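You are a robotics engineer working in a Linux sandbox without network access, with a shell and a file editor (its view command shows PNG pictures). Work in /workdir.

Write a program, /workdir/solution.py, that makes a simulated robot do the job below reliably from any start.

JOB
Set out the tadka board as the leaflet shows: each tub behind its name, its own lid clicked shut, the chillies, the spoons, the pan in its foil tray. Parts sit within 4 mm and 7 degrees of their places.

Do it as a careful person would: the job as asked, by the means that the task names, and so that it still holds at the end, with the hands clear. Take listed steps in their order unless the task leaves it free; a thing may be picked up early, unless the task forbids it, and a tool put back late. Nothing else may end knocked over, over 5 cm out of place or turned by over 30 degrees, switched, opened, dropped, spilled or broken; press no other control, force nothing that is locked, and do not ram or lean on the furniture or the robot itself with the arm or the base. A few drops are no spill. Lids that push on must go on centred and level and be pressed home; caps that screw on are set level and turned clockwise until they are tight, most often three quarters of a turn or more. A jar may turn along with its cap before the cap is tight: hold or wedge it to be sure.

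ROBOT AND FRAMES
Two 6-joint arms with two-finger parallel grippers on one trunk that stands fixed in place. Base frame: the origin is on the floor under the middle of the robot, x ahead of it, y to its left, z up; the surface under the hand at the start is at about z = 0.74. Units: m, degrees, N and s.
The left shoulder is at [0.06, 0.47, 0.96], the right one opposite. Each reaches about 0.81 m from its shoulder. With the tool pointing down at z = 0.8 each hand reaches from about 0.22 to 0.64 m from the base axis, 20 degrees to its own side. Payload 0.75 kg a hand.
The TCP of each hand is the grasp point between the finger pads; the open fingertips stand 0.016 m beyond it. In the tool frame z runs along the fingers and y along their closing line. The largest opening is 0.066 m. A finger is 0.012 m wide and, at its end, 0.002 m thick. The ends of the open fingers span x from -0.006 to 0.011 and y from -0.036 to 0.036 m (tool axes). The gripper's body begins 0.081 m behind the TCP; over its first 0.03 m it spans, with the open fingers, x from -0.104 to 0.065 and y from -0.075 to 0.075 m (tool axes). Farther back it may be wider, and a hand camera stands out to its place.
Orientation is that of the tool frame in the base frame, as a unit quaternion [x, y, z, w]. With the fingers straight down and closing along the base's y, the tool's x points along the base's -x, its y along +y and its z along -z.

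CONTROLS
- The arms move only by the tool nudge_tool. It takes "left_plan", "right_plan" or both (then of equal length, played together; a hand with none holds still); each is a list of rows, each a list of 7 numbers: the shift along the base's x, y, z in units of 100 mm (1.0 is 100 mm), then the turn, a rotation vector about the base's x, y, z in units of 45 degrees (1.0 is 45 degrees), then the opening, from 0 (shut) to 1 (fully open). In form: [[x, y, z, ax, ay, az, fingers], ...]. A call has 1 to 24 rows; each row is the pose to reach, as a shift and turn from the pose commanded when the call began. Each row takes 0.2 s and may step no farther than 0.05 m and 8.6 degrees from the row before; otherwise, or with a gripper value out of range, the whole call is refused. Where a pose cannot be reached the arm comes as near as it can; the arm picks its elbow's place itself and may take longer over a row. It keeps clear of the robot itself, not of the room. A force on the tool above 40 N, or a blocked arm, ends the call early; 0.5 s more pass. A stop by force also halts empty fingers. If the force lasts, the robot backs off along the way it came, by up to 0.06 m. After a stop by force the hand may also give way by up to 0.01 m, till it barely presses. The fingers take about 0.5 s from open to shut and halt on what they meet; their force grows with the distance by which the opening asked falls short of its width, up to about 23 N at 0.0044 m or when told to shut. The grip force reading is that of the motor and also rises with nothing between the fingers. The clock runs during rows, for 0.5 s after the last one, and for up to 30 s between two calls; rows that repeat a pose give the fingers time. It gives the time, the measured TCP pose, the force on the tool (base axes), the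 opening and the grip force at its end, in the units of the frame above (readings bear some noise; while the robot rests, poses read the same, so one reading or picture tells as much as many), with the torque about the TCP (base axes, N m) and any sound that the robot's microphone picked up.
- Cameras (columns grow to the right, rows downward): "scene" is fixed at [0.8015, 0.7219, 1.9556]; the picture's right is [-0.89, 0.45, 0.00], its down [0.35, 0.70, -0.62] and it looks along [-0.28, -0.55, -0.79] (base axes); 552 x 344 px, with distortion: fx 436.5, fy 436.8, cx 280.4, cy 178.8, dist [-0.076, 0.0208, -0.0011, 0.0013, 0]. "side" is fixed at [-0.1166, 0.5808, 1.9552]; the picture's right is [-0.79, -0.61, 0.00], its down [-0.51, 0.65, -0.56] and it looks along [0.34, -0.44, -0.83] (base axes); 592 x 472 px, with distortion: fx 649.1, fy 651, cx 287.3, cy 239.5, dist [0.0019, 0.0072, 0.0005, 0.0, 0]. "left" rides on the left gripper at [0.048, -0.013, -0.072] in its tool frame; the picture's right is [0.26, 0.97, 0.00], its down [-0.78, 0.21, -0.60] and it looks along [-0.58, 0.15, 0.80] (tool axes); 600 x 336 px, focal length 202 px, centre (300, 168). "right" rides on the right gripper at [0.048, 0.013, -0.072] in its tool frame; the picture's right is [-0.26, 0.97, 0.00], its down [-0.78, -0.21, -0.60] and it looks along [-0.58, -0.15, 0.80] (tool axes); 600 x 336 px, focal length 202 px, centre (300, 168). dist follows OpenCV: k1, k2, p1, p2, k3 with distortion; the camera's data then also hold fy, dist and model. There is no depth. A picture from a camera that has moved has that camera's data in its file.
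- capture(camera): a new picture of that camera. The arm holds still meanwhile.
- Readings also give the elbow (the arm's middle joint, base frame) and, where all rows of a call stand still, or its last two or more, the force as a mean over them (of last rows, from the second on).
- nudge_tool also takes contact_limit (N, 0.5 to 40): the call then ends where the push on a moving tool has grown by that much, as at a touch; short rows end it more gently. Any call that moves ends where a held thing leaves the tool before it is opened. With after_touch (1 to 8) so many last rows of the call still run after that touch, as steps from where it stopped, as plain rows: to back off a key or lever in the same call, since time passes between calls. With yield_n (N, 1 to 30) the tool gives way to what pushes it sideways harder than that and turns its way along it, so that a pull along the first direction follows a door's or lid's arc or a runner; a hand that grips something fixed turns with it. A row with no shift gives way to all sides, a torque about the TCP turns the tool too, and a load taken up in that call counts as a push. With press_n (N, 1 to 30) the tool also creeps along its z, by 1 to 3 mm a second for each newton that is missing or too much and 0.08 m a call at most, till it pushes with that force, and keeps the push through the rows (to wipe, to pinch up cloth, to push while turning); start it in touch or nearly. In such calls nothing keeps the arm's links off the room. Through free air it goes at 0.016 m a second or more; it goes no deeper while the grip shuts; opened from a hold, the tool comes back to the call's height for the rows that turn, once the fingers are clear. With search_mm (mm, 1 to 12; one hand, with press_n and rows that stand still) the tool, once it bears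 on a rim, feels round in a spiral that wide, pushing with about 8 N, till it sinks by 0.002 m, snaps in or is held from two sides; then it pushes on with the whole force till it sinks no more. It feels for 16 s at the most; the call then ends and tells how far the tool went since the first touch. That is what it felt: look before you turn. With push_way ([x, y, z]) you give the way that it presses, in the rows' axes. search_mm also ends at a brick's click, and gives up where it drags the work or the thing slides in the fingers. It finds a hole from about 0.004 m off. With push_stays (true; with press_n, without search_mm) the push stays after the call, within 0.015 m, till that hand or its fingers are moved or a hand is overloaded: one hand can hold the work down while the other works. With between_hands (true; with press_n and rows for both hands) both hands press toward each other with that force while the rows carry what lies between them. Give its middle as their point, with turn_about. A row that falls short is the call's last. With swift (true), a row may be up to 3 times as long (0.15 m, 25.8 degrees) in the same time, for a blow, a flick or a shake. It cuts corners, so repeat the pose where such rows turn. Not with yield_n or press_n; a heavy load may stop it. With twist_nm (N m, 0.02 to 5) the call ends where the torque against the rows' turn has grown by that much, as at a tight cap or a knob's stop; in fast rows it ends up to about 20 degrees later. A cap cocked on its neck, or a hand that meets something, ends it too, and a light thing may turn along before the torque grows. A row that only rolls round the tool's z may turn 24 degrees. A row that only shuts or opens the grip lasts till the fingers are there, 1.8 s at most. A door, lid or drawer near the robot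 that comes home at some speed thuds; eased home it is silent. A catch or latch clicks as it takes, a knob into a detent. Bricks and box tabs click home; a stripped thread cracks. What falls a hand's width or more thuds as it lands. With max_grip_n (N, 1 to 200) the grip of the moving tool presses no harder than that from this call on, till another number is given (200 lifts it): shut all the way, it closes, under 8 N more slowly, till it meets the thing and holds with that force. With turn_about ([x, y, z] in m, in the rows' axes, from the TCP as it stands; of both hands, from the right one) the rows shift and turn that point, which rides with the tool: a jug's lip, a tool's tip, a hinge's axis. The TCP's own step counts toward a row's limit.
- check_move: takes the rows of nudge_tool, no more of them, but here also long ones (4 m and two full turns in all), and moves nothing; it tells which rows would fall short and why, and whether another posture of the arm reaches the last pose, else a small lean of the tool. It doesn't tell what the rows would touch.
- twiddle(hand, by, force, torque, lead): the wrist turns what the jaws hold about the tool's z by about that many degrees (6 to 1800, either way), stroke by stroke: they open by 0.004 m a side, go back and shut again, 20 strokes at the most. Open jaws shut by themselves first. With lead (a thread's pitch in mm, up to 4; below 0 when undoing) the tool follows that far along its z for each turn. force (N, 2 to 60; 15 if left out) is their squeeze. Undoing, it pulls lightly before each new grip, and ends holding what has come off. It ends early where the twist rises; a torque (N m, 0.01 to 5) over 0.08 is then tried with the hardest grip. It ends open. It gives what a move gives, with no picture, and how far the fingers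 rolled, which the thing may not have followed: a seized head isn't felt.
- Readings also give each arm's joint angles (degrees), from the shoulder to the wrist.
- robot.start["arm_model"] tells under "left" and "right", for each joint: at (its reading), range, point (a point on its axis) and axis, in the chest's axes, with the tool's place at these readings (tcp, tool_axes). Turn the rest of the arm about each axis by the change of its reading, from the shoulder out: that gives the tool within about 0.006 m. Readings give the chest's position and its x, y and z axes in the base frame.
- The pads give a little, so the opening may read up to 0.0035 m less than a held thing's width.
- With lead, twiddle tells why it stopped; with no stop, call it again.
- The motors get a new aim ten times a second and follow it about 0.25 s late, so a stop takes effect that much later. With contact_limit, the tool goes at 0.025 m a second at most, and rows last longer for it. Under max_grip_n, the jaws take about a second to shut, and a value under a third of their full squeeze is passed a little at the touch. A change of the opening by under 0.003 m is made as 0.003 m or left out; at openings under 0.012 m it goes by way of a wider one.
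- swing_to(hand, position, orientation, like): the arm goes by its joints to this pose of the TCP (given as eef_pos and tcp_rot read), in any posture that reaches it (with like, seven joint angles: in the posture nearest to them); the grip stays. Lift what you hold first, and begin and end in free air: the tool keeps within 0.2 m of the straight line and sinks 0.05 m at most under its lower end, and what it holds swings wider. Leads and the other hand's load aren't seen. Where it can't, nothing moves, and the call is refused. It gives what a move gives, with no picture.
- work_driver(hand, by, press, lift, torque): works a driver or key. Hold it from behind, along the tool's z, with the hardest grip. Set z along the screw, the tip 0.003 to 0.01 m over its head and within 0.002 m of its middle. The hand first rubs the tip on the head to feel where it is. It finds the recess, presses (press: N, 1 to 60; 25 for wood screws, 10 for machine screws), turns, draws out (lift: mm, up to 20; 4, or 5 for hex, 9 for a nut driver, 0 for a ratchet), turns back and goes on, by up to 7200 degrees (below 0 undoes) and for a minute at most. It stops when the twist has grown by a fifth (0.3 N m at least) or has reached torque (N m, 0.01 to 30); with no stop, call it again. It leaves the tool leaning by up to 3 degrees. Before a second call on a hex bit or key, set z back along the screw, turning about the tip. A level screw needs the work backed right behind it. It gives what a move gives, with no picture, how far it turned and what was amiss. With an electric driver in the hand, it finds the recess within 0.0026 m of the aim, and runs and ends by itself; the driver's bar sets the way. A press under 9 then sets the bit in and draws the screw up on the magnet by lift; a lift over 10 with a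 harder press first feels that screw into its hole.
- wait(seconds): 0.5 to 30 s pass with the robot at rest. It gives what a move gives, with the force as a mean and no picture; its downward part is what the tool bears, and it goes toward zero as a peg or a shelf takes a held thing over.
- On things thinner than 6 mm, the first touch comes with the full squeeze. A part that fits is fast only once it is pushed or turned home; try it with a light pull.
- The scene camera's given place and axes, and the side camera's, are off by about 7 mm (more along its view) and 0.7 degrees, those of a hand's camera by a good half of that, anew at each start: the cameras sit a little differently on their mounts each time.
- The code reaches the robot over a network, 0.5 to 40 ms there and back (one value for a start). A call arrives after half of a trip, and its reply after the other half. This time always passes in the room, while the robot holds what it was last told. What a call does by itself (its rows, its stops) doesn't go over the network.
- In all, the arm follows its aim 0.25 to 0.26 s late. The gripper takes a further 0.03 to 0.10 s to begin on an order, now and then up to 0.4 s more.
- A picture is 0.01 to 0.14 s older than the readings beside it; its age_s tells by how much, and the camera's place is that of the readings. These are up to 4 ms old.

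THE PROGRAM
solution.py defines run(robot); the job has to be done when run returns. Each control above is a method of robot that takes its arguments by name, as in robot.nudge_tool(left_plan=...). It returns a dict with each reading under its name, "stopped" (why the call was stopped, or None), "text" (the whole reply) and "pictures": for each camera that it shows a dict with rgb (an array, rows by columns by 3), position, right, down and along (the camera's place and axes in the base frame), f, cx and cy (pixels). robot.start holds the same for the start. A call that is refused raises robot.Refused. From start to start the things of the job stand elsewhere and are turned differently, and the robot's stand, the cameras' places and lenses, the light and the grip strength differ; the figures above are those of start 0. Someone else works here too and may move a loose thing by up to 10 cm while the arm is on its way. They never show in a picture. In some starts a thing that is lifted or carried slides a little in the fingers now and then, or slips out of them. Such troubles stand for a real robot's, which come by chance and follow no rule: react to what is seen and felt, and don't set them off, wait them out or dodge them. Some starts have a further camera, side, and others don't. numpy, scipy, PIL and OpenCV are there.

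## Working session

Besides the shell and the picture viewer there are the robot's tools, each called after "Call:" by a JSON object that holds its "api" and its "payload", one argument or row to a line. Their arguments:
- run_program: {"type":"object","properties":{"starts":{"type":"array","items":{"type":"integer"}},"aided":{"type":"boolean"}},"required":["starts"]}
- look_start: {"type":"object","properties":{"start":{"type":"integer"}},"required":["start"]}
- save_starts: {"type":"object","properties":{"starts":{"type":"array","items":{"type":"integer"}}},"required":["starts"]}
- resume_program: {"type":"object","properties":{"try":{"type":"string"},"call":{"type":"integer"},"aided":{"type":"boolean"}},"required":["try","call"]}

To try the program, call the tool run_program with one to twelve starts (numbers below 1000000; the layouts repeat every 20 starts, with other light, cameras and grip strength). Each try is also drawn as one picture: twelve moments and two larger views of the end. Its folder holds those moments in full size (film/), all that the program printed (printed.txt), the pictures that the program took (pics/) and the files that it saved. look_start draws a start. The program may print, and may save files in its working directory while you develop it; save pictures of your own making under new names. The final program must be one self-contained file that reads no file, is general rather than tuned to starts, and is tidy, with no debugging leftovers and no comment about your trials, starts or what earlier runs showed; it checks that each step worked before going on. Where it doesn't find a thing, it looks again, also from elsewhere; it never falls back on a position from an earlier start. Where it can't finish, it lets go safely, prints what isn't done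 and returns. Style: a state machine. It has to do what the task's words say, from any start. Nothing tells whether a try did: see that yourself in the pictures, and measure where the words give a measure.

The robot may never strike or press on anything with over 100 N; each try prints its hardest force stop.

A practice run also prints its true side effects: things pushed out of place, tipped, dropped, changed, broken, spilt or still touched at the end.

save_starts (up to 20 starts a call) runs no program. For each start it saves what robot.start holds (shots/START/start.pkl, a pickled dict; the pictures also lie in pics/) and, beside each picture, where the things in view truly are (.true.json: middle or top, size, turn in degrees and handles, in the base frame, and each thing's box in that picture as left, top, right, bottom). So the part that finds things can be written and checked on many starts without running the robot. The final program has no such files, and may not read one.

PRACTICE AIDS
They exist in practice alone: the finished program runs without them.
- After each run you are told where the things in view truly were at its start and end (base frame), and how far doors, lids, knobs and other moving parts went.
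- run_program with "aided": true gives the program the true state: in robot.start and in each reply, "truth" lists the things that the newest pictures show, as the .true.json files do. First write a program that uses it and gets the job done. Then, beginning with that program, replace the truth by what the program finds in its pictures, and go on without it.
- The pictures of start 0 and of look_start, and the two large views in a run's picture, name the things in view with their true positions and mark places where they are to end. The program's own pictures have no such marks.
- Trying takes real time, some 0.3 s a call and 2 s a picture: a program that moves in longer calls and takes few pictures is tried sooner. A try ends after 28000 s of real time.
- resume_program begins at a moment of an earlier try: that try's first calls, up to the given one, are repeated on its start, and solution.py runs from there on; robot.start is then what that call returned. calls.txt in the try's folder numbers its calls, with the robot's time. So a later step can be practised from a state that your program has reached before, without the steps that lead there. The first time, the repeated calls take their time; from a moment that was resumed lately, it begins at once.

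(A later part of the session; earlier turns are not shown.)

```bash
cd /workdir; cat src/60_job.py
```

```text
# ----------------------------------------------------------------------------------------------
# The job, as a state machine.
# ----------------------------------------------------------------------------------------------
class State(enum.Enum):
    SURVEY = "look over the table, calibrate the arms and find the things"
    BRING_BOARD = "slide the board to where both hands reach it well"
    CHOOSE = "take up the next part of the leaflet"
    FIND = "look for a part that is not where it was thought to be"
    PLAN = "choose the hand, the grasp and the way"
    APPROACH = "go over the part and look at it from close by"
    GRASP = "take the part"
    CARRY = "bring it over its place"
    SET_DOWN = "lower it into its place and let go"
    PRESS = "press a lid till it clicks"
    CHECK = "see that the part sits where it should"
    INSPECT = "look the whole board over"
    RECOVER = "come to a safe stand after a setback"
    FINISH = "take the hands away and report"
    END = "nothing more"


# Places of the right tool (x, y, z, heading, lean) that between them show its half of the table.
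LOOKOUTS = ((0.37, -0.11, 1.00, 20, 10), (0.43, -0.09, 0.94, 80, 15), (0.41, -0.15, 0.93, -20, 30),
            (0.47, -0.11, 0.93, 45, 25), (0.31, -0.33, 0.97, 0, 5), (0.42, -0.33, 0.96, 0, 15),
            (0.54, -0.33, 0.96, 0, 20), (0.51, -0.43, 0.96, 80, 15), (0.51, -0.27, 0.96, -70, 15),
            (0.55, -0.31, 0.96, 140, 5))
PARKED = (0.30, -0.40, 1.05, -20, 0)
PRESS_FORCES, PRESS_GAPE = (10, 16, 22, 28, 34), 20 * MM
NUDGES = np.array([(0, 0), (0, 1.2), (0, -1.2), (0, 2.4), (0, -2.4), (1.6, 0), (-1.6, 0), (0, 3.6), (0, -3.6)]) * MM
MOST_TRIES = 9


def mirrored(hand, x, y, z, heading, lean):
    side = -SIDES[hand]
    return pose((x, side * y, z), tool_rotation(side * heading * DEG, lean * DEG))


class Job:
    def __init__(self, robot):
        self.robot = robot
        self.calibration = Calibration(robot.start)
        self.arms = [Arm(robot, hand, self.calibration) for hand in SIDES]
        self.scene = Scene(self.calibration)
        self.part = self.transfer = self.held = self.taken = None
        self.tries = collections.Counter()

    def run(self):
        state = State.SURVEY
        while state is not State.END:
            try:
                state = getattr(self, state.name.lower())()
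            except (Setback, self.robot.Refused) as setback:
                print(f"Setback on trying to {state.value} ({self.part.name if self.part else 'board'}): {setback}")
                self.tries[State.RECOVER] += 1
                stuck = state is State.FINISH or self.tries[State.RECOVER] > 60
                state = State.END if stuck and state is State.FINISH else State.FINISH if stuck else State.RECOVER

    # Moving and looking -----------------------------------------------------------------------
    def way(self, arm, target):
        carried = [] if self.held is None else [self.part]
        load = apply(self.held, self.part.load) if carried else ()
        solids = self.scene.supports() + self.scene.obstacles(*carried)
        return route(arm, arm.tool, target, solids, max(arm.width, arm.opening), load)

    def travel(self, arm, target):
        way = self.way(arm, target)
        if way is None:
            raise Setback("there is no clear way")
        arm.move(*way, stride=0.035 if self.held is None else 0.025)

    def park(self, *arms):
        for arm in arms:
            target = mirrored(arm.hand, *PARKED)
            if norm(arm.tool[:3, 3] - target[:3, 3]) > 0.03:
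                self.travel(arm, target)

    def take_turn(self, arm):
        """Gives the table to this arm, with its fingers open."""
        self.park(*(other for other in self.arms if other is not arm))
        arm.opening = FULL_OPENING

    def look(self, arm):
        view = arm.view(arm.picture(), arm.q)
        self.scene.watch_board(view)
        return view

    def look_at(self, point, heading, distance=0.2, leans=(20, 35, 5)):
        """A view of the point from as near this heading as the nearer hand can have it: a list of one or none."""
        arm = min(self.arms, key=lambda arm: norm(point - shoulder(arm.hand))) if self.transfer is None else self.transfer.arm
        self.take_turn(arm)
        for turn, lean in itertools.product((0, 20, -20, 40, -40, 60, -60), leans):
            tool = viewpoint(point, heading + turn * DEG, lean * DEG, distance)
            if slack(arm.joints(tool)) > 12 * DEG and self.way(arm, tool):
                self.travel(arm, tool)
                return [self.look(arm)]
        return []

    def overview(self):
        """For a part too large to be seen whole from where it is taken, two views from farther off."""
        point = apply(self.part.place, 0.02 * UP)
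        outward = math.atan2(*(point - shoulder(self.transfer.arm.hand))[1::-1])
        return [view for side in (-1, 1) if self.part.large
                for view in self.look_at(point, outward + side * 45 * DEG, 0.19, (20, 30, 5))]

    def tour(self):
        """Views of the whole table, each time from somewhat other places."""
        self.tries[State.SURVEY] += 1
        offset = 0.03 * min(1, self.tries[State.SURVEY] - 1) * bearings(2.4 * self.tries[State.SURVEY])
        views = []
        for arm in sorted(self.arms, key=lambda arm: -norm(arm.tool[:3, 3] - mirrored(arm.hand, *PARKED)[:3, 3])):
            self.take_turn(arm)
            shots = []
            for lookout in LOOKOUTS:
                tool = shifted(mirrored(arm.hand, *lookout), offset)
                while slack(arm.joints(tool)) < 10 * DEG and tool[0, 3] > 0.3:
                    tool = shifted(tool, 0.01 * unit((shoulder(arm.hand) - tool[:3, 3]) * (1, 1, 0)))
                if self.way(arm, tool):
                    self.travel(arm, tool)
                    shots.append((arm.picture(), arm.q))
            if self.tries[State.SURVEY] == 1:
                arm.calibrate_mount([picture for picture, _ in shots])
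            for shot in shots:
                views.append(arm.view(*shot))
                self.scene.watch_board(views[-1])
        for view in views:
            view.camera = self.calibration.camera(view.hand, view.q)
        return views

    # Holding a part ---------------------------------------------------------------------------
    def holds(self):
        arm, part = self.transfer.arm, self.part
        least, most = max(0.4 * part.girth, part.girth - 6 * MM), min(part.gape - 4 * MM, part.girth + 9 * MM)
        return arm.grip > 0.6 and least < arm.width < most

    def way_in(self, nudge=(0.0, 0.0)):
        """The tool's poses and pushes on the held part's way into its target."""
        if not self.holds():
            raise Setback("it has slipped out")
        target = self.scene.board.place @ shifted(self.transfer.target, (*nudge, 0))
        stages, pushes = zip(*self.part.way_in(apply(inverse(self.held), FINGERTIP)))
        return target @ np.array(stages) @ inverse(self.held), np.array(pushes) @ target[:3, :3].T

    def above(self, nudge=(0.0, 0.0)):
        return self.way_in(nudge)[0][0]

    def see_held(self, lifted=True):
        """Looks how the part lies in the fingers now."""
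        arm, part = self.transfer.arm, self.part
        part.place = arm.tool @ self.held
        view = self.look(arm)
        if not part.seen_in_hand:
            return
        tool, tip = arm.tool, apply(arm.tool, FINGERTIP)
        axes = np.kron(np.eye(2), tool[:3, :3])
        slide = axes @ spread(np.array([1.2, 4, 1.2]) * DEG, np.array([3, 0.6, 3]) * MM) @ axes.T
        leeway = slide if lifted else spread(0.5 * DEG, np.array([2, 2, 0.5]) * MM)
        leeway[2, 2] += (np.ptp(part.swivels) * DEG / 15) ** 2
        fit = max((fit_outline([view], part.shape, spun(tool @ self.taken, turn * DEG, tip), leeway, tip, 20, tries=3)
                   for turn in ((0,) if lifted else part.swivels)), key=lambda fit: fit.merit)
        if fit.share > 0.6 and fit.seen > 12:
            self.held = inverse(tool) @ fit.place
            if isinstance(part, Tub):
                turn = part.label_turn(fit.place, [view], [])
                if part.legible and abs(turn) < 25 * DEG:
                    self.held = self.held @ pose(rotation=rot_z(turn))

    def lower(self, nudge):
        """Lowers the part till it is in or stands on something; gives its height over its target."""
        arm = self.transfer.arm
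        tools, pushes = self.way_in(nudge)
        for tool, push in zip(tools[1:], pushes[1:]):
            arm.move(tool, stride=0.007, free=False, push=push)
            if arm.tool[2, 3] - tool[2, 3] > 8 * MM:
                break
        return arm.tool[2, 3] - tools[-1][2, 3] + self.part.drop

    def let_go(self, arm, gape):
        arm.set_opening(gape, rows=2)
        self.held = None
        self.calibration.loosen_board(0.5 * MM)
        arm.move(backed(arm.tool, 0.015), backed(arm.tool, STANDOFF), stride=0.02)

    # The states -------------------------------------------------------------------------------
    def survey(self):
        views = self.tour()
        if self.scene.board.place is None:
            return State.SURVEY if self.tries[State.SURVEY] < 3 else State.FINISH
        self.scene.search_all(views)
        self.scene.fence_off()
        return State.CHOOSE

    def bring_board(self):
        self.tries[State.BRING_BOARD] += 1
        board, planner = self.scene.board, BoardPlanner(self.scene, self.arms)
        way = planner.way()
        grips = way and planner.grips(way)
        if not grips:
            self.tries[State.BRING_BOARD] = MOST_TRIES
            return State.CHOOSE
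        grasps, way = grips
        self.take_turn(self.arms[0])
        for arm, grasp in zip(self.arms, grasps):
            arm.opening = FULL_OPENING
            self.travel(arm, backed(board.place @ grasp, STANDOFF))
            self.look(arm)
        if norm(twist_between(way[0], board.place)[3:]) > 8 * MM:
            return State.CHOOSE
        for arm, grasp in zip(self.arms, grasps):
            arm.set_opening(board.gape)
            arm.move(board.place @ grasp, stride=0.015, free=False)
            if not arm.settle(board.place @ grasp, 2.5 * MM, 3 * MM, tries=1):
                raise Setback("the fingers did not get round its wall")
        for arm in self.arms:
            arm.set_opening(0.0, rows=2, max_grip_n=30)
            if arm.width < 3 * MM:
                raise Setback("the fingers missed its wall")
        grasps = [inverse(way[0]) @ arm.tool for arm in self.arms]
        move_together(self.arms, [np.array(way[1:]) @ grasp for grasp in grasps])
        for arm in self.arms:
            arm.relax()
        felt = blend(*(arm.tool @ inverse(grasp) for arm, grasp in zip(self.arms, grasps)), 0.5)
        self.calibration.loosen_board(8 * MM, felt)
        self.scene.board_moved(self.calibration.board)
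        for arm in self.arms:
            arm.set_opening(board.gape, rows=2)
        for arm in self.arms:
            self.let_go(arm, board.gape)
            arm.set_opening(FULL_OPENING)
            self.look(arm)
        self.park(*self.arms[1:])
        self.look_at(board.place[:3, 3] + (0, 0.02, 0), -50 * DEG, 0.26)
        return State.CHOOSE

    def open_parts(self):
        """The parts of the leaflet's first unfinished step that can still be done."""
        for step in self.scene.steps:
            parts = [part for part in step if not part.done and self.tries[part] < MOST_TRIES
                     and (part.base is None or part.base.done)]
            if parts:
                return parts
        return []

    def choose(self):
        self.transfer = self.part = None
        for thing in (*self.scene.parts, self.scene.holder):
            if thing.place is None and self.tries[thing, State.FIND] < 3:
                self.part = thing
                return State.FIND
        if self.tries[State.BRING_BOARD] < 5 and not any(part.done for part in self.scene.parts):
            return State.BRING_BOARD
        parts = self.open_parts()
        if not parts:
            return State.INSPECT
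        self.part = min(parts, key=lambda part: self.tries[part, State.PLAN])
        if self.part.place is None:
            self.tries[self.part] = MOST_TRIES
            return State.CHOOSE
        return State.PLAN

    def find(self):
        thing = self.part
        self.tries[thing, State.FIND] += 1
        if thing.last_seen is not None:
            views, area = [], area_round(thing.last_seen, 0.15)
            for heading in (0, 70, -70):
                views += self.look_at(thing.last_seen, heading * DEG, 0.27)
            self.scene.search(thing, views, area)
            thing.last_seen = None
        else:
            self.scene.search_all(self.tour())
        if thing.place is not None:
            self.tries[thing, State.FIND] = 0
        return State.CHOOSE

    def plan(self):
        self.tries[self.part, State.PLAN] += 1
        if self.tries[self.part] >= MOST_TRIES or self.tries[self.part, State.PLAN] > 3 * MOST_TRIES:
            self.tries[self.part] = MOST_TRIES
            return State.CHOOSE
        self.transfer = Planner(self.scene, self.arms, self.part).plan()
        if self.transfer is None:
            raise Setback("no grasp will do")
        return State.APPROACH

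    def approach(self):
        arm, part, scene = self.transfer.arm, self.part, self.scene
        planned = part.place
        views = self.overview()
        self.take_turn(arm)
        self.travel(arm, backed(part.place @ self.transfer.grasp, STANDOFF))
        views.insert(0, self.look(arm))
        if not scene.refit(part, views):
            part.lose()
            return State.CHOOSE
        if not scene.check_neighbours(part, views[0]):
            return State.CHOOSE
        change = twist_between(planned, part.place)
        as_planned = norm(change[3:]) < 8 * MM and norm(change[:3]) < 10 * DEG
        return State.GRASP if as_planned and freedom(arm, part.place @ self.transfer.grasp) else State.PLAN

    def grasp(self):
        arm, part, grasp = self.transfer.arm, self.part, self.transfer.grasp
        self.tries[part] += 1
        tool = part.place @ grasp
        arm.set_opening(part.gape)
        arm.move(backed(tool, 0.022), tool, stride=0.015, free=False)
        blocked = (inverse(tool) @ arm.tool)[2, 3] < -5 * MM
        if blocked or not (arm.settle(tool, 1.6 * MM, 2 * MM, 2) or arm.settle(tool, 3 * MM, 3.5 * MM, 1)):
            raise Setback("the fingers did not get round it")
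        part.take(arm)
        if not self.holds():
            raise Setback("the fingers missed it")
        off = twist_between(np.eye(4), inverse(arm.tool) @ tool) * (0, 1, 0, 1, 0, 1)
        self.held = self.taken = twisted(inverse(grasp), off, np.zeros(3))
        if len(part.swivels) > 1:
            self.see_held(lifted=False)
            self.taken, part.place = self.held, arm.tool @ self.held
        self.transfer.origin = inverse(self.scene.board.place) @ part.place
        arm.sounds.clear()
        arm.move(raised(tool, 0.02), stride=0.012, free=False)
        return State.CARRY

    def carry(self):
        self.travel(self.transfer.arm, raised(self.above(), 12 * MM))
        return State.SET_DOWN

    def set_down(self):
        arm, part = self.transfer.arm, self.part
        for nudge in NUDGES:
            for _ in range(3):
                self.see_held()
                above = self.above(nudge)
                near = norm(twist_between(arm.tool, above)[3:]) < 3 * MM
                arm.settle(above)
                if near:
                    break
            if self.lower(nudge) < 5.5 * MM:
                part.place = self.scene.board.place @ self.transfer.target
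                self.let_go(arm, part.gape)
                return State.CHECK
            arm.move(above, stride=0.008, free=False)
        raise Setback("it does not go in")

    def press(self):
        arm, lid = self.transfer.arm, self.part
        self.tries[lid] += 1
        top = apply(lid.place, lid.HEIGHT * UP)
        outward = math.atan2(*(top - shoulder(arm.hand))[1::-1])
        turns, leans = np.radians(list(itertools.product((0, 20, -20), (0, 10, 20, 30, 40, 50)))).T
        tools = np.array([pose(top, tool_rotation(outward + turn, lean)) @ pose(-FINGER_EDGES[1])
                          for turn, lean in zip(turns, leans)])
        scores = ease(arm, tools, PRESS_GAPE, [], self.scene.obstacles(lid, lid.base)) * np.exp(-turns ** 2 - leans)
        if not scores.any():
            raise Setback("the fingers can't get at it")
        tool = tools[scores.argmax()]
        arm.opening = PRESS_GAPE
        self.travel(arm, raised(tool, 0.02))
        arm.settle(raised(tool, 6 * MM), 1 * MM, 2 * MM)
        arm.move(raised(tool, -3 * MM), stride=0.006, free=False)
        for force in PRESS_FORCES:
            arm.push_down(tool, force)
            if arm.clicked():
                break
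        arm.move(tool, raised(tool, 0.02), backed(tool, STANDOFF), stride=0.02, free=False)
        self.calibration.loosen_board(1 * MM)
        lid.place = raised(lid.place, -2 * MM * arm.clicked())
        return State.CHECK

    def check(self):
        arm, part, scene = self.transfer.arm, self.part, self.scene
        arm.set_opening(FULL_OPENING)
        views = [self.look(arm)]
        views = self.overview() + views
        if not scene.refit(part, views):
            part.lose()
            return State.CHOOSE
        if isinstance(part, Tub) and not part.legible and scene.on_board(part.place):
            scene.refit(part, views + self.look_at(part.centre, yaw_of(part.place) + math.pi / 2, 0.15, (30, 40, 20)))
        if not part.sits(scene.board.place, strict=self.tries[part] < 3):
            return State.PLAN
        if isinstance(part, Lid) and not arm.clicked():
            return State.PRESS if self.tries[part] < MOST_TRIES else State.CHOOSE
        part.done = True
        return State.CHOOSE

    def inspect(self):
        scene, board = self.scene, self.scene.board.place
        views = []
        for x, y in ((0.074, -0.03), (0.074, 0.06), (-0.073, -0.07), (-0.073, 0.07)):
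            views += self.look_at(apply(board, (x, y, 0.02)), yaw_of(board) + math.pi / 2, 0.2, (30, 45, 15))
        for part in scene.parts:
            if part.done:
                scene.refit(part, views)
        return State.FINISH

    def recover(self):
        part, transfer = self.part, self.transfer
        self.tries[part] += 1
        for arm in self.arms:
            arm.limber_up()
        if self.held is not None:
            if self.holds() and transfer.target is not transfer.origin:
                transfer.target = transfer.origin
                return State.CARRY
            if self.holds():
                self.lower(NUDGES[0])
            part.place, self.held = transfer.arm.tool @ self.held, None
            part.lose()
        for arm in self.arms:
            if arm.tool[2, 3] < 0.9:
                arm.relax()
                self.let_go(arm, min(FULL_OPENING, max(arm.opening, arm.width + 10 * MM)))
        return State.CHOOSE

    def finish(self):
        for arm in self.arms:
            arm.opening = FULL_OPENING
            self.park(arm)
        return State.END


def run(robot):
    job = Job(robot)
    job.run()
    missing = [part.name for step in job.scene.steps for part in step if not part.done]
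    print("Not done: " + ", ".join(missing) if missing else "The tadka board is set out.")
```

```bash
cd /workdir; cat src/26_things.py
```

```text
# ----------------------------------------------------------------------------------------------
# The things. Each has its frame in the middle of its foot, with z up as it stands in its place.
# ----------------------------------------------------------------------------------------------
ALL_ROUND = range(0, 360, 15)
LEANS = (-30, -15, 0, 10, 20, 30, 40)


def rings(*profile, count=48):
    """The cloud of a round body, from pairs of radius and height in mm."""
    around = bearings(np.arange(count) * 2 * math.pi / count)
    return np.vstack([(radius * around + height * UP) * MM for radius, height in profile])


def pod(*stations):
    """A cloud of oval rings across x, from their x, y, half width and half height in mm."""
    angles = np.arange(16) * math.pi / 8
    return np.vstack([np.c_[np.full(16, x), y + wide * np.cos(angles), 6 + high * np.sin(angles)]
                      for x, y, wide, high in stations]) * MM


def solid_round(cloud):
    """The upright cylinder or the box that holds the cloud."""
    low, high = cloud.min(0), cloud.max(0)
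    upright = low[2] == 0 and np.hypot(cloud[:, 0], cloud[:, 1]).max() < high[0] + 0.1 * MM
    return Solid(pose((low + high) / 2 * (1, 1, 0) + low * UP), high - low, upright)


@dataclass
class Grasp:
    """The tool's pose in a thing's frame, and how little that way of taking it is liked."""
    tool: np.ndarray
    cost: float = 0.0


def pinches(point, headings, leans=LEANS, best_lean=15, depth=0.0, cost=0.0):
    """Grasps of a point; lengths are in mm and angles in degrees."""
    return [Grasp(pinch(np.array(point) * MM, heading * DEG, lean * DEG, depth * MM),
                  cost + ((lean - best_lean) / 50) ** 2) for heading in headings for lean in leans]


@dataclass
class Rest:
    """A way to lie: the pose over a point of the support, the yaws to try, and the likely supports."""
    attitude: np.ndarray
    yaws: int
    heights: tuple = (MAT_TOP, TABLE, BOARD_TOP)
    period: float = 2 * math.pi
    hidden: float = -1.0


class Thing:
    """Something to be seen and kept clear of. `place` is its pose, or None while that is unknown."""
    clouds = ()                                 # its convex pieces
    paint, step, spacing = PLAIN, EITHER, 3 * MM
    rests = (Rest(np.eye(4), 1),)
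    typical_eye = UP                            # whence its outline is typical
    grain = 4 * MM                              # the step of a search for it
    leeway = spread([0, 0, 8 * DEG], [4 * MM, 4 * MM, 1.5 * MM])
    least_share = 0.5
    grasps = ()
    seats = ()                                  # ways in which it may sit in its place, in the board's frame

    def __init__(self, name):
        self.tools = np.array([grasp.tool for grasp in self.grasps])
        self.liking = np.exp([-grasp.cost for grasp in self.grasps])
        self.name, self.place, self.last_seen = name, None, None
        self.body = [solid_round(cloud) for cloud in self.clouds]
        self.points = np.vstack(self.clouds)
        low, high = self.points.min(0), self.points.max(0)
        self.middle, self.reach = (low + high) / 2, norm(high - low) / 2

    @property
    def centre(self):
        return apply(self.place, self.middle)

    def shape(self, eye):
        return Outline(self.paint).silhouette(self.clouds, eye, self.spacing, self.step)

    def accepts(self, fit):
        return fit.matched > self.least_share * (fit.seen + 10) and fit.painted > 0.35

    def solids(self):
        return [] if self.place is None else [solid.placed(self.place) for solid in self.body]

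    def lose(self):
        if self.place is not None:
            self.place, self.last_seen = None, self.centre


class Board(Thing):
    """It is taken by the walls between its holes and its edges."""
    clouds = (lattice((-145, 145), (-130, 130), (-26, 0)), lattice((-135.4, -10.8), (11, 93), (0, 6.2)),
              lattice((-135.3, -10.9), (103, 124.8), (0, 36)))
    rests = (Rest(np.eye(4), 60, (BOARD_TOP,)),)
    grain = 10 * MM
    leeway = spread([3 * DEG, 3 * DEG, 5 * DEG], 10 * MM)
    least_share = 0.6
    grasps = [grasp for point, heading in (((-140.5, -60, -7), 90), ((-73, -126.5, -7), 0),
                                           *(((138.7, y, -7), 90) for y in (-68, 12, 92)),
                                           *(((x, 122.2, -7), 0) for x in (38, 110)))
              for grasp in pinches(point, (heading, heading + 180))]
    gape = 30 * MM

    def shape(self, eye):
        return board_shape(eye)


class Mat(Thing):
    clouds = (lattice((-160, 160), (-125, 125), (0, 9)),)
    rests = (Rest(np.eye(4), 120, (TABLE,), math.pi),)

    def shape(self, eye):
        return Outline(PALE).rectangle(-0.16, 0.16, -0.125, 0.125, 9 * MM, 8 * MM)


class Holder(Thing):
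    clouds = (lattice((-75, 75), (-13, 13), (0, 36)),)
    rests = (Rest(np.eye(4), 60, (MAT_TOP, TABLE), math.pi),)

    def shape(self, eye):
        outline = Outline(PALE).rectangle(-0.075, 0.075, -0.013, 0.013, 36 * MM, self.spacing)
        foot = Outline().rectangle(-0.075, 0.075, -0.013, 0.013, 0, self.spacing)
        facing = ((foot.points - eye) * foot.inward).sum(1) > 0.01
        return outline.add(foot.points[facing], foot.along[facing], foot.inward[facing])


class Part(Thing):
    """A thing that goes on the board: `goal` is its place in the board's frame, `base` what it needs there."""
    girth, gape, squeeze = 0.0, 0.0, 12.0       # its width in the grip, the opening round it, the force
    socket = HOLE_DEPTH                         # how deep it goes into its place
    drop = -2 * MM                              # how far above its place the hand aims to let go
    swivels = (0,)                              # by how many degrees the shutting fingers may turn it
    any_yaw = large = False
    seen_in_hand = True                         # whether the camera can tell how it lies in the fingers
    tolerance = 2.6 * MM

    def __init__(self, name, goal, base=None):
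        super().__init__(name)
        self.goal, self.base = goal, base
        self.load = self.points[::1 + len(self.points) // 70]
        self.done = False

    def take(self, arm):
        arm.set_opening(0.0, rows=2, max_grip_n=self.squeeze)

    def way_in(self, grip):
        """Poses and pushes, in the frame of its place, from just above that down into it; it is held at the grip."""
        heights = np.linspace(self.socket + 4 * MM, self.drop, 1 + math.ceil((self.socket - self.drop) / (11 * MM)))
        return [(pose(height * UP), NO_PUSH) for height in heights]

    def miss(self, board):
        """How far it is from its goal: sideways, upward and by turn."""
        twist = twist_between(self.goal, inverse(board) @ self.place)
        return norm(twist[3:5]), twist[5], tilt_of(self.place) if self.any_yaw else norm(twist[:3])

    def sits(self, board, strict):
        sideways, upward, turn = self.miss(board)
        return (sideways < (self.tolerance if strict else 3.9 * MM) and abs(upward) < 4 * MM
                and turn < (4.5 if strict else 6.8) * DEG)


class RoundPart(Part):
    typical_eye = np.array([0.13, 0.0, 0.2])
    leeway = spread(0, [4 * MM, 4 * MM, 1.5 * MM])
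    any_yaw = True


class Tub(RoundPart):
    """Its label faces -y. `legible` tells whether the last look showed the label."""
    clouds = (rings((18.6, 0), (20.1, 0.7), (20.75, 2.3), (20.75, 47.7)),)
    AROUND = bearings((np.arange(360) + 90.5) * DEG)
    WALL = 20.75 * MM * AROUND + (8 + 0.5 * np.arange(72))[:, None, None] * MM * UP
    step = RISES
    least_share = 0.42
    grasps = [grasp for heading in ALL_ROUND
              for grasp in pinches((0, 0, 31), [heading], LEANS, 25, 6, wrap((heading - 90) * DEG) ** 2 / 6)]
    girth, gape, squeeze = 41 * MM, 52 * MM, 30.0
    any_yaw = legible = False
    tolerance = 3.5 * MM

    def __init__(self, colour):
        super().__init__(f"{SPICES[colour]} tub", pose((*WELLS[colour], -HOLE_DEPTH)))
        self.colour, self.paint = colour, PAINTS[colour]

    def sits(self, board, strict):
        return super().sits(board, strict) and (self.legible or not strict)

    def pattern(self):
        """How the points of the wall are meant to look: 1 for white, 0 for colour or ink."""
        ink = np.zeros((90, 600), np.uint8)
        cv2.putText(ink, SPICES[self.colour].upper(), (10, 70), cv2.FONT_HERSHEY_SIMPLEX, 2, 255, 8)
        x, y, wide, high = cv2.boundingRect(ink)
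        half = round(32 * high / wide)
        name = cv2.resize(ink[y:y + high, x:x + wide], (100, 2 * half), interpolation=cv2.INTER_AREA)
        pattern = np.full(self.WALL.shape[:2], float(self.colour == "white"))
        pattern[21:51, 123:237] = 1
        pattern[36 - half:36 + half, 130:230] -= name[::-1] / 255
        return pattern

    def label_scores(self, place, view, solids):
        """For each degree of turn, how much the view speaks for the label lying there, or against it."""
        def soften(image, wide, high):
            return gaussian_filter(image, (2 * high, 2.76 * wide), mode=("nearest", "wrap"))

        wall, pattern = apply(place, self.WALL), self.pattern()
        sight = view.eye - wall[36]
        facing = (unit(sight) * (self.AROUND @ place[:3, :3].T)).sum(1)
        pixel, squarest = norm(sight[0]) / view.focal / MM, max(0.2, facing.max())
        weights = view.sees(wall.reshape(-1, 3), solids, 0.0).reshape(pattern.shape)
        weights = weights * np.maximum(0, facing - 0.3 * squarest) * 0.18 / max(pixel, 0.5) ** 2
        level = np.log(view.sample(view.rgb, view.project(wall)).min(2) + 14)
        detail = np.clip(level - soften(level * weights, 4, 4) / (soften(weights, 4, 4) + 1e-8), -0.6, 0.6)
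        model = 0.55 * (soften(pattern, 0.7 * pixel, 0.7 * pixel / squarest) - soften(pattern, 4, 4))
        gains, costs = np.fft.rfft(2 * weights * detail), np.fft.rfft(weights)
        shapes, sizes = np.fft.rfft(model).conj(), np.fft.rfft(model ** 2).conj()
        return np.max([np.fft.irfft((gains * np.roll(shapes, rise, 0) - costs * np.roll(sizes, rise, 0)).sum(0))
                       for rise in range(-6, 7, 2)], 0)

    def label_turn(self, place, views, solids):
        """By how much the tub is turned from this place; an unseen label lies where the views don't reach."""
        scores = sum((self.label_scores(place, view, solids) for view in views), np.zeros(360))
        self.legible = scores.max() > 0.7
        if not self.legible:
            scores = gaussian_filter(scores, 25, mode="wrap") + 0.7 * (np.arange(360) == 0)
        return wrap(scores.argmax() * DEG)


class Lid(RoundPart):
    HEIGHT = 12.8 * MM
    SEAT = 38.3 * MM
    clouds = (rings((23.7, 0), (23.7, 11.6), (23.3, 12.4), (22.5, 12.8)),)
    step, spacing = RISES, 2.5 * MM
    grasps = pinches((0, 0, 5.5), ALL_ROUND)
    girth, gape, squeeze = 46.5 * MM, 58 * MM, 30.0
    socket, drop = 9.5 * MM, -1 * MM
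    tolerance = 3.8 * MM

    def __init__(self, tub):
        super().__init__(f"{tub.colour} lid", raised(tub.goal, self.SEAT), tub)
        self.paint = tub.paint


class Chilli(Part):
    """Its tip points along +x. Where there is little room it is taken askew, and may turn in the grip."""
    clouds = (pod((-29.5, 3.4, 1.8, 1.7), (-28, 3.1, 5, 3.8), (-19, 1.1, 7.3, 4.8)),
              pod((-21, 1.2, 6.7, 4.5), (-12, 0.2, 9.6, 5.2), (-6, -0.5, 8.1, 5.2), (-1, -0.7, 5.8, 5)),
              pod((-3, -0.7, 5.8, 5), (8, -0.2, 8, 5), (18, 0.9, 5.3, 4.1), (30, 2.8, 0.9, 0.4)))
    paint, step, spacing = PAINTS["maroon"], RISES, 2.2 * MM
    rests = (Rest(np.eye(4), 24),)
    swivels = range(-54, 55, 9)
    grasps = [grasp for skew in (0, -12, 12, -24, 24, -36, 36)
              for grasp in pinches((-10, 0, 5), (skew, 180 + skew), cost=math.sqrt(abs(skew) / 25))]
    girth, gape, squeeze = 18.2 * MM, 36 * MM, 4.0
    socket, drop = TRAY_TOP - TRAY_FLOOR, 1.5 * MM

    def __init__(self, name, groove):
        super().__init__(name, pose((groove, GROOVE_Y, TRAY_FLOOR), rot_z(math.pi / 2)))


class Spoon(Part):
    """Its hollow faces -y. It is taken by the edges of its handle."""
    spacing = 2.2 * MM
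    typical_eye = np.array([0.0, -1.0, 0.1])
    leeway = spread([1.5 * DEG, 1.5 * DEG, 5 * DEG], [4 * MM, 4 * MM, 1.5 * MM])
    grasps = (pinches((0, 0, 48), [90], (29, 33), 40, 4, 0.3) + pinches((0, 0, 53), [90], (37, 45, 55, 65), 40, 4)
              + pinches((0, 0, 66), [90], (37, 45, 55, 65, 80, 95, 110, 125), 40, 4, 0.15))
    girth, gape, squeeze = 10 * MM, 19 * MM, 30.0
    socket, drop = RAIL_TOP - SLOT_FLOOR, -1 * MM
    tolerance = 3.5 * MM

    def __init__(self, name, slot, length, radius, depth):
        self.bowl = pose((0, -0.7 * MM, (length - radius) * MM), rot_x(-math.pi / 2))
        self.radius = radius * MM
        cap = rings(*[(radius * math.cos(a), depth * math.sin(a)) for a in np.arange(5) * 21 * DEG], count=24)
        handle = [lattice((-half, half), (-1, 1), [z])
                  for half, z in ((5.8, 0), (6, 33), (4.2, length - 2 * radius + 1))]
        self.clouds = (np.vstack(handle), apply(self.bowl, cap))
        standing = Rest(pose((0, 0, 4 * MM), rot_z(math.pi)), 6, (MAT_TOP,), math.pi, hidden=36 * MM)
        face_up = pose((0, 0, 1 * MM), rot_x(math.atan2(depth - 1.7, length - radius) - math.pi / 2))
        face_down = pose((0, 0, 1.7 * MM), rot_z(math.pi) @ rot_x(math.pi / 2))
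        self.rests = (standing, *(Rest(shifted(attitude, [0, -self.bowl[2, 3], 0]), 48)
                                  for attitude in (face_up, face_down)))
        super().__init__(name, pose((slot, SLOT_Y, SLOT_FLOOR)))
        self.body[1] = Solid(self.bowl, np.array([2 * radius, 2 * radius, depth]) * MM, True)

    def shape(self, eye):
        count = round(5 * self.radius / self.spacing) if eye[1] < 0 else 0
        hollow = Outline(Paint(contrast=0.08)).arc((0, 0, 0), self.radius, count, FALLS).placed(self.bowl)
        return hollow.silhouette(self.clouds, eye, self.spacing)

    def miss(self, board):
        """Its turn about the handle is left to the slot."""
        sideways, upward, turn = super().miss(board)
        return sideways, upward, tilt_of(self.place) if turn < 20 * DEG else turn


class Foil(RoundPart):
    """It is taken by its wall, gently."""
    clouds = (rings((60.5, 0), (60.5, 27)),)
    grasps = [Grasp(spun(grasp.tool, turn * DEG, np.zeros(3)), grasp.cost)
              for turn in ALL_ROUND for grasp in pinches((60, 0, 18.5), (-90, 90))]
    girth, gape = 2.8 * MM, 24 * MM
    large, seen_in_hand = True, False
    tolerance = 3.3 * MM

    def __init__(self):
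        super().__init__("foil tray", pose((*RECESS, -HOLE_DEPTH)))
        self.seats = [self.goal, raised(self.goal, 10 * MM)]
        self.seats += [self.goal @ self.dipped(low, tilt, shift, 0) for low in bearings(np.arange(8) * 45 * DEG)
                       for tilt, shift in ((6, 0), (10, -10))]

    @staticmethod
    def dipped(low, tilt, shift, height):
        """Its pose with the edge on one side lowest, at this height and this far beyond its place."""
        return twisted(np.eye(4), np.r_[np.cross(UP, low) * tilt * DEG, (low * shift + UP * height) * MM], 0.06 * low)

    def take(self, arm):
        arm.nip()

    def way_in(self, grip):
        """It fits tightly: its far edge goes in first and is kept to the wall, while the rest is twisted down."""
        away = -unit(grip * (1, 1, 0))
        stages = [(self.dipped(away, 8, -4, height), NO_PUSH) for height in (22, 6)]
        for k, (tilt, height) in enumerate(zip(np.linspace(6, -3, 10).clip(0), np.linspace(6, -2, 10))):
            side = (-1) ** k * (0 < k < 9)
            stages.append((pose(rotation=rot_z(side * 4 * DEG)) @ self.dipped(away, tilt, 0.5, height),
                           0.7 * away + side * np.cross(away, UP)))
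        return stages

    def sits(self, board, strict):
        """It can jam in its recess at a small slant."""
        _, upward, tilt = self.miss(board)
        return super().sits(board, strict) and upward < 2.2 * MM and tilt < 2.5 * DEG

    def shape(self, eye):
        outline = Outline(PALE).arc((0, 0, 27.6 * MM), 60.2 * MM, 96)
        toward = math.atan2(eye[1], eye[0])
        outline.arc((0, 0, 5.5 * MM), 59 * MM, 30, middle=toward + math.pi, span=2.4)
        if math.hypot(eye[0], eye[1]) > 0.08:
            outline.arc((0, 0, 0), 59.6 * MM, 16, middle=toward, span=1.3)
        return outline


class Pan(Part):
    """Its handle points along +x."""
    clouds = (rings((47, 0), (53, 8), (53, 37)),
              np.vstack([lattice((70, 146), (-8.2, 8.2), (31, 43)), lattice((70, 146), (-10.2, 10.2), (33, 41))]))
    rests = (Rest(np.eye(4), 36),)
    grain = 6 * MM
    grasps = pinches((80, 0, 35), (0, 180), depth=3)
    girth, gape, squeeze = 21.5 * MM, 36 * MM, 30.0
    socket = 27 * MM
    large = True
    tolerance = 2.3 * MM

    def __init__(self, foil):
        super().__init__("pan", raised(foil.goal, 1 * MM) @ pose(rotation=rot_z(-math.pi / 2)), foil)

    def shape(self, eye):
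        rim = Outline().arc((0, 0, 36.7 * MM), 50.4 * MM, 90, FALLS)
        return rim.silhouette(self.clouds[1:], eye, self.spacing, FALLS)
```

```bash
cd /workdir; cat src/30_arm.py
```

```text
# ----------------------------------------------------------------------------------------------
# The arms: where they truly are, and how to bring their soft joints to a pose.
# ----------------------------------------------------------------------------------------------
def kalman(covariance, jacobian, miss, noise):
    """The correction of a filter's state for one measurement, and the covariance after it."""
    gain = np.linalg.solve(jacobian @ covariance @ jacobian.T + noise, jacobian @ covariance).T
    keep = np.eye(len(covariance)) - gain @ jacobian
    return gain @ miss, keep @ covariance @ keep.T + gain @ noise @ gain.T


def lever(offset):
    """Carries a twist over to a point that lies this offset away."""
    matrix = np.eye(6)
    matrix[3:, :3] = np.cross(np.eye(3), offset).T
    return matrix


def read_tool(hand, reply):
    return pose(reply[hand + "_eef_pos"], Rotation.from_quat(reply[hand + "_tcp_rot"]).as_matrix())


def read_camera(picture):
    axes = np.array([picture["right"], picture["down"], picture["along"]]).T
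    return pose(picture["position"], Rotation.from_matrix(axes).as_matrix())


class Calibration:
    """Learns the errors of joint readings, arm bases and camera mounts, and where the board lies."""
    FIRST = {"left": 0, "right": 18}
    BOARD = slice(36, 39)

    def __init__(self, start):
        self.mounts = {hand: inverse(read_tool(hand, start)) @ read_camera(start["pictures"][hand])
                       for hand in SIDES}
        self.state = np.zeros(39)
        joints = np.array([0.9, 0.7, 0.7, 2.8, 1.0, 1.5]) * DEG
        base = np.r_[[0.3 * DEG] * 3, [1.5 * MM] * 3]
        mount = np.r_[[0.4 * DEG] * 3, 4 * MM, 4 * MM, 7 * MM]
        self.covariance = np.diag(np.r_[joints, base, mount, joints, base, mount, 1, 1, 1] ** 2)
        self.loosen_board(0.0)

    def errors(self, hand):
        """The joint offsets, the base's twist and the mount's twist."""
        return self.state[self.FIRST[hand]:][:18].reshape(3, 6)

    @property
    def board(self):
        x, y, yaw = self.state[self.BOARD]
        return pose([x, y, BOARD_TOP], rot_z(yaw))

    def loosen_board(self, shift, place=None):
        """Keeps what was learnt so far, but allows that the board has moved by about this much."""
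        if place is not None:
            self.state[self.BOARD] = place[0, 3], place[1, 3], yaw_of(place)
        self.covariance[self.BOARD, self.BOARD] += np.diag([shift, shift, shift / 0.15]) ** 2
        self.prior, self.information, self.sightings = self.state.copy(), np.linalg.inv(self.covariance), []

    def base(self, hand):
        return twisted(np.eye(4), self.errors(hand)[1], shoulder(hand))

    def tool(self, hand, q):
        return self.base(hand) @ forward(hand, q + self.errors(hand)[0])[0]

    def joints(self, hand, tool):
        return joints_for(hand, inverse(self.base(hand)) @ tool) - self.errors(hand)[0]

    def mount(self, hand):
        return twisted(self.mounts[hand], self.errors(hand)[2], self.mounts[hand][:3, 3])

    def camera(self, hand, q):
        return self.tool(hand, q) @ self.mount(hand)

    def camera_jacobian(self, hand, q, mount_only=False):
        tool, joints = forward(hand, q + self.errors(hand)[0])
        eye = self.camera(hand, q)[:3, 3]
        jacobian = np.zeros((6, len(self.state)))
        block = jacobian[:, self.FIRST[hand]:][:, :18]
        block[:, 12:] = np.kron(np.eye(2), tool[:3, :3])
        if not mount_only:
            block[:, :6] = lever(eye - tool[:3, 3]) @ joints
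            block[:, 6:12] = lever(eye - shoulder(hand))
            jacobian[:, self.BOARD] = -lever(eye - self.board[:3, 3])[:, [3, 4, 2]]
        return jacobian

    def doubt(self, hand, q):
        """The covariance of the camera's twist against the board."""
        jacobian = self.camera_jacobian(hand, q)
        return jacobian @ self.covariance @ jacobian.T

    def learn(self, view, fit, mount_only=False):
        """Takes in the board, or the hand's own fingers, as fitted in a view."""
        hand, q, carry = view.hand, view.q, lever(view.eye - fit.centre)
        noise = 2 * carry @ fit.covariance @ carry.T + spread(0.08 * DEG, 0.3 * MM)
        if not mount_only:
            miss = twist_between(self.camera(hand, q), self.board @ inverse(fit.place) @ view.camera)
            if miss @ np.linalg.solve(self.doubt(hand, q) + noise, miss) > 60:
                self.loosen_board(norm(miss[3:]) + 0.15 * norm(miss[:3]))
        else:
            turn = np.kron(np.eye(2), self.tool(hand, q)[:3, :3])
            noise = turn @ noise @ turn.T
        self.sightings.append((hand, q, mount_only, inverse(fit.place) @ view.camera, np.linalg.inv(noise)))
        for round_ in range(3):
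            normal, pull = self.information.copy(), self.information @ (self.prior - self.state)
            for hand, q, mount_only, camera, information in self.sightings:
                landmark = self.tool(hand, q) if mount_only else self.board
                miss = twist_between(self.camera(hand, q), landmark @ camera)
                trust = 1 / max(1.0, miss @ information @ miss / 20) if round_ else 1.0
                jacobian = self.camera_jacobian(hand, q, mount_only)
                normal += trust * jacobian.T @ information @ jacobian
                pull += trust * jacobian.T @ information @ miss
            self.covariance = np.linalg.inv(normal)
            self.state = self.state + self.covariance @ pull


class Servo:
    """Tracks the pose that an arm is told to hold, and how far each joint sags and trails behind it."""
    SAG = np.array([0.0, -1.0, -0.5, 0.0, 0.25, 0.0]) * DEG
    PLAY = np.array([0.1, 0.76, 0.47, 0.15, 0.2, 0.11]) * DEG
    STILL = 0.1 * DEG
    STIFFNESS = np.array([43.0, 265.0, 227.0, 10.0, 37.0, 10.0])

    def __init__(self, hand, q):
        self.hand = hand
        self.sag, self.play = self.SAG.copy(), self.PLAY.copy()
        self.aim = forward(hand, q + self.sag)[0]
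        self.covariance = np.diag(np.r_[[0.7 * DEG] * 3, [4 * MM] * 3, 0.5 * self.PLAY, 0.2 * self.PLAY] ** 2)

    def aim_for(self, q, change):
        """What to ask for so that the joints, moving by `change`, come to rest at q."""
        return forward(self.hand, q + self.sag + self.play * np.clip(change / self.STILL, -1, 1))[0]

    def bend(self, q, push):
        """How far the joints give when the tool pushes with this force."""
        return push @ forward(self.hand, q)[1][3:] / self.STIFFNESS

    def loosen(self, sag=0.0, aim=0.0):
        self.covariance += np.diag(np.r_[np.zeros(3), [aim] * 3, sag * self.PLAY, np.zeros(6)] ** 2)

    def lose_track(self, q):
        self.aim = forward(self.hand, q + self.sag)[0]
        self.loosen(aim=6 * MM)

    def learn(self, q, change, travel):
        """Takes in where the joints came to rest in free air after a last move by `change`."""
        self.loosen(sag=0.05 + 0.7 * math.sqrt(travel))
        lag = joints_for(self.hand, self.aim) - q - self.sag
        moved = np.abs(change) > 1.5 * self.STILL
        way = np.where(moved, np.sign(change), np.sign(lag))
        taut = moved | (np.abs(lag) > self.play)
        if np.abs(lag).max() > 4 * DEG:
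            self.lose_track(q)
            return
        if not taut.any():
            return
        per_twist = np.linalg.pinv(forward(self.hand, q)[1], 0.01)
        noise = per_twist @ spread(0.14 * DEG, 0.5 * MM) @ per_twist.T + np.eye(6) * (0.03 * DEG) ** 2
        jacobian = np.c_[-per_twist[:, :3] @ self.aim[:3, :3], -per_twist[:, 3:], np.eye(6), np.diag(way)]
        step, self.covariance = kalman(self.covariance, jacobian[taut], (lag - way * self.play)[taut],
                                       noise[np.ix_(taut, taut)])
        self.aim = pose(self.aim[:3, 3] + step[3:6], self.aim[:3, :3] @ from_rotvec(step[:3]))
        self.sag = self.sag + step[6:12]
        self.play = np.clip(self.play + step[12:], 0.4 * self.PLAY, 2 * self.PLAY)


def heading_of(hand, tool):
    """The tool's heading, counted so that the wrist needn't pass its stop between two headings."""
    x, y, _ = tool[:3, 3] - shoulder(hand)
    outward = math.atan2(y, x)
    return outward + wrap(yaw_of(tool[:3, :3] @ rot_y(math.pi)) - outward)


def between(hand, first, second, share):
    """A pose on the straight way between two, with heading and lean changing evenly."""
    headings = [heading_of(hand, tool) for tool in (first, second)]
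    leans = [pose(tool[:3, 3], rot_z(-heading) @ tool[:3, :3]) for tool, heading in zip((first, second), headings)]
    middle = blend(*leans, share)
    return pose(middle[:3, 3], rot_z(headings[0] + share * (headings[1] - headings[0])) @ middle[:3, :3])


def steps_along(hand, corners, stride):
    """Poses along the corners, at most a stride apart, that set out and arrive gently."""
    lengths = []
    for first, second in zip(corners, corners[1:]):
        turn = abs(heading_of(hand, second) - heading_of(hand, first))
        turn += abs(tilt_of(second) - tilt_of(first))
        twist = twist_between(first, second)
        lengths.append(max(norm(twist[3:]) / stride, max(turn, norm(twist[:3])) / min(6 * DEG, 5 * stride)))
    steps = []
    for first, second, length in zip(corners, corners[1:], lengths):
        count = math.ceil(length + 1) if length > 1 else 1
        pace = np.minimum(1.0, 0.5 * np.minimum(np.arange(count) + 1, count - np.arange(count)))
        steps += [between(hand, first, second, share) for share in np.cumsum(pace) / pace.sum()]
    return steps


class Setback(Exception):
    """A step has not worked."""


class Arm:
    """One arm, moved in true coordinates."""

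    def __init__(self, robot, hand, calibration):
        self.robot, self.hand, self.calibration = robot, hand, calibration
        self.sounds = []
        self.read(robot.start)
        self.servo = Servo(hand, self.q)
        self.opening = self.width

    def read(self, reply):
        side = -SIDES[self.hand]
        angles = np.radians(reply[self.hand + "_joint angles"])[[0, 1, 3, 4, 5, 6]] * [side, 1, 1, side, 1, side]
        tool, jacobian = forward(self.hand, angles)
        weights = np.r_[[0.7] * 3, [12.0] * 3]
        jacobian, miss = jacobian * weights[:, None], twist_between(tool, read_tool(self.hand, reply)) * weights
        self.q = angles + np.linalg.solve(jacobian.T @ jacobian + np.eye(6), jacobian.T @ miss)
        self.width, self.grip = reply[self.hand + "_gripper_width"], reply[self.hand + "_grip_force"]
        self.reply = reply
        if reply.get("heard"):
            self.sounds.append(str(reply["heard"]))

    def clicked(self):
        return any("snap" in sound or "click" in sound for sound in self.sounds)

    @property
    def tool(self):
        return self.calibration.tool(self.hand, self.q)

    def joints(self, tools):
        return self.calibration.joints(self.hand, np.asarray(tools))

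    def can_follow(self, tools):
        joints = self.joints(tools)
        return slack(joints).min() > 0 and np.abs(np.diff(joints, axis=0)).max(initial=0) < 40 * DEG

    def aims_along(self, tools, push=NO_PUSH):
        joints = np.vstack([self.q, self.joints(tools)])
        changes = np.diff(joints, axis=0)
        for k in range(1, len(changes)):
            changes[k] += 0.7 * np.clip(changes[k - 1], -self.servo.STILL, self.servo.STILL)
        return [self.servo.aim_for(q + self.servo.bend(q, push), change)
                for q, change in zip(joints[1:], changes)], changes[-1]

    def rows(self, aims):
        share = min(1.0, self.opening / FULL_OPENING)
        twists = [twist_between(self.servo.aim, aim) for aim in aims]
        return [np.r_[twist[3:] / 0.1, twist[:3] / (45 * DEG), share].tolist() for twist in twists]

    def send(self, aims, **options):
        """Plays the aims in as many calls as they need."""
        spaced = [self.servo.aim]
        for aim in aims:
            last, twist = spaced[-1], twist_between(spaced[-1], aim)
            count = 1 + int(max(norm(twist[:3]) / (8.4 * DEG), norm(twist[3:]) / 0.048))
            spaced += [blend(last, aim, (k + 1) / count) for k in range(count)]
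        del spaced[0]
        while spaced:
            count = min(24, len(spaced))
            while norm(to_rotvec(spaced[count - 1][:3, :3] @ self.servo.aim[:3, :3].T)) > 140 * DEG:
                count -= 1
            batch, spaced = spaced[:count], spaced[count:]
            self.read(self.robot.nudge_tool(**{self.hand + "_plan": self.rows(batch)}, **options))
            self.servo.aim = batch[-1]
            self.check_reply()

    def check_reply(self):
        if self.reply["stopped"] or "out of reach" in self.reply["text"]:
            self.servo.lose_track(self.q)
            raise Setback(f"the {self.hand} arm was stopped: {self.reply['stopped'] or 'out of reach'}")

    def move(self, *corners, stride=0.03, free=True, push=NO_PUSH):
        """Goes along straight lines through the corners. Unless `free`, the tool may touch things."""
        before, tools = self.q, steps_along(self.hand, [self.tool, *corners], stride)
        aims, change = self.aims_along(tools, push)
        self.send(aims)
        if free:
            if len(tools) <= 2:
                change = (self.q - before) * ((self.q - before) * change > 0)
            self.servo.learn(self.q, change, np.abs(self.q - before).max())

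    def settle(self, target, sideways=0.7 * MM, height=1.2 * MM, tries=4):
        """Corrects the tool till it rests at the target, and tells whether it does."""
        for left in range(tries, -1, -1):
            miss = twist_between(self.tool, target)
            if norm(miss[3:5]) < sideways and abs(miss[5]) < height and norm(miss[:3]) < 1 * DEG:
                return True
            if left:
                self.move(target)
        return False

    def push_down(self, contact, force):
        """Presses straight down with about this force where the tool, at the pose `contact`, is borne."""
        q = self.joints(contact)
        bend = self.servo.bend(q, -force * UP)
        aim = self.servo.aim_for(q + bend, bend)
        self.send([blend(self.servo.aim, aim, 0.5), aim])

    def relax(self):
        """Asks for the pose that the tool has, so that it stops pushing on what it touches."""
        self.send([self.servo.aim_for(self.q, np.zeros(6))])

    def limber_up(self):
        """Comes away by small steps from a joint's stop or from the stretched pose."""
        tool, steps = self.tool, np.vstack([np.eye(6), -np.eye(6)[:5]]) * np.repeat([2 * DEG, 6 * MM], 3)
        for _ in range(8):
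            if slack(self.joints(tool)) < LEAST_SLACK:
                tool = max((twisted(tool, step, tool[:3, 3]) for step in steps), key=lambda to: slack(self.joints(to)))
        if slack(self.q) < LEAST_SLACK:
            self.send([self.servo.aim_for(self.joints(tool), np.zeros(6))])

    def set_opening(self, opening, rows=1, **options):
        self.opening = opening
        self.send([self.servo.aim] * rows, **options)

    def nip(self):
        """Closes on a thin wall by small steps till it is just held. The jaws stop up to a millimetre
        off what is asked, and nearly shut they would squeeze with their whole force."""
        too_wide = 4.4 * MM
        for attempt in range(24):
            self.set_opening((8 + attempt % 5) * MM, max_grip_n=200)
            self.set_opening(max(2.5 * MM, too_wide - 0.5 * MM), rows=2)
            if self.grip > max(1.5, 3.2 - 0.12 * attempt) + 3.5 * max(0.0, self.width / MM - 2.7):
                return
            too_wide = min(too_wide, self.width)

    def picture(self):
        return self.robot.capture(camera=self.hand)["pictures"][self.hand]

    def view(self, picture, q):
        """A picture that was taken at these joint angles, with the fingers left out."""
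        view = View(picture, self.calibration.camera(self.hand, q), self.hand, q)
        cover_fingers(view, self.calibration.tool(self.hand, q), self.width)
        return view

    def calibrate_mount(self, pictures):
        view, fit = fit_fingers(pictures, self.calibration.mounts[self.hand])
        view.hand, view.q = self.hand, self.q
        if fit.share > 0.6:
            self.calibration.learn(view, fit, mount_only=True)


def move_together(arms, paths):
    """Takes both tools along their paths in step."""
    aims = [arm.aims_along(path)[0] for arm, path in zip(arms, paths)]
    for first in range(0, len(aims[0]), 24):
        batches = [some[first:first + 24] for some in aims]
        reply = arms[0].robot.nudge_tool(**{arm.hand + "_plan": arm.rows(batch) for arm, batch in zip(arms, batches)})
        for arm, batch in zip(arms, batches):
            arm.read(reply)
            arm.servo.aim = batch[-1]
        if reply["stopped"]:
            for arm in arms:
                arm.servo.lose_track(arm.q)
            return
```

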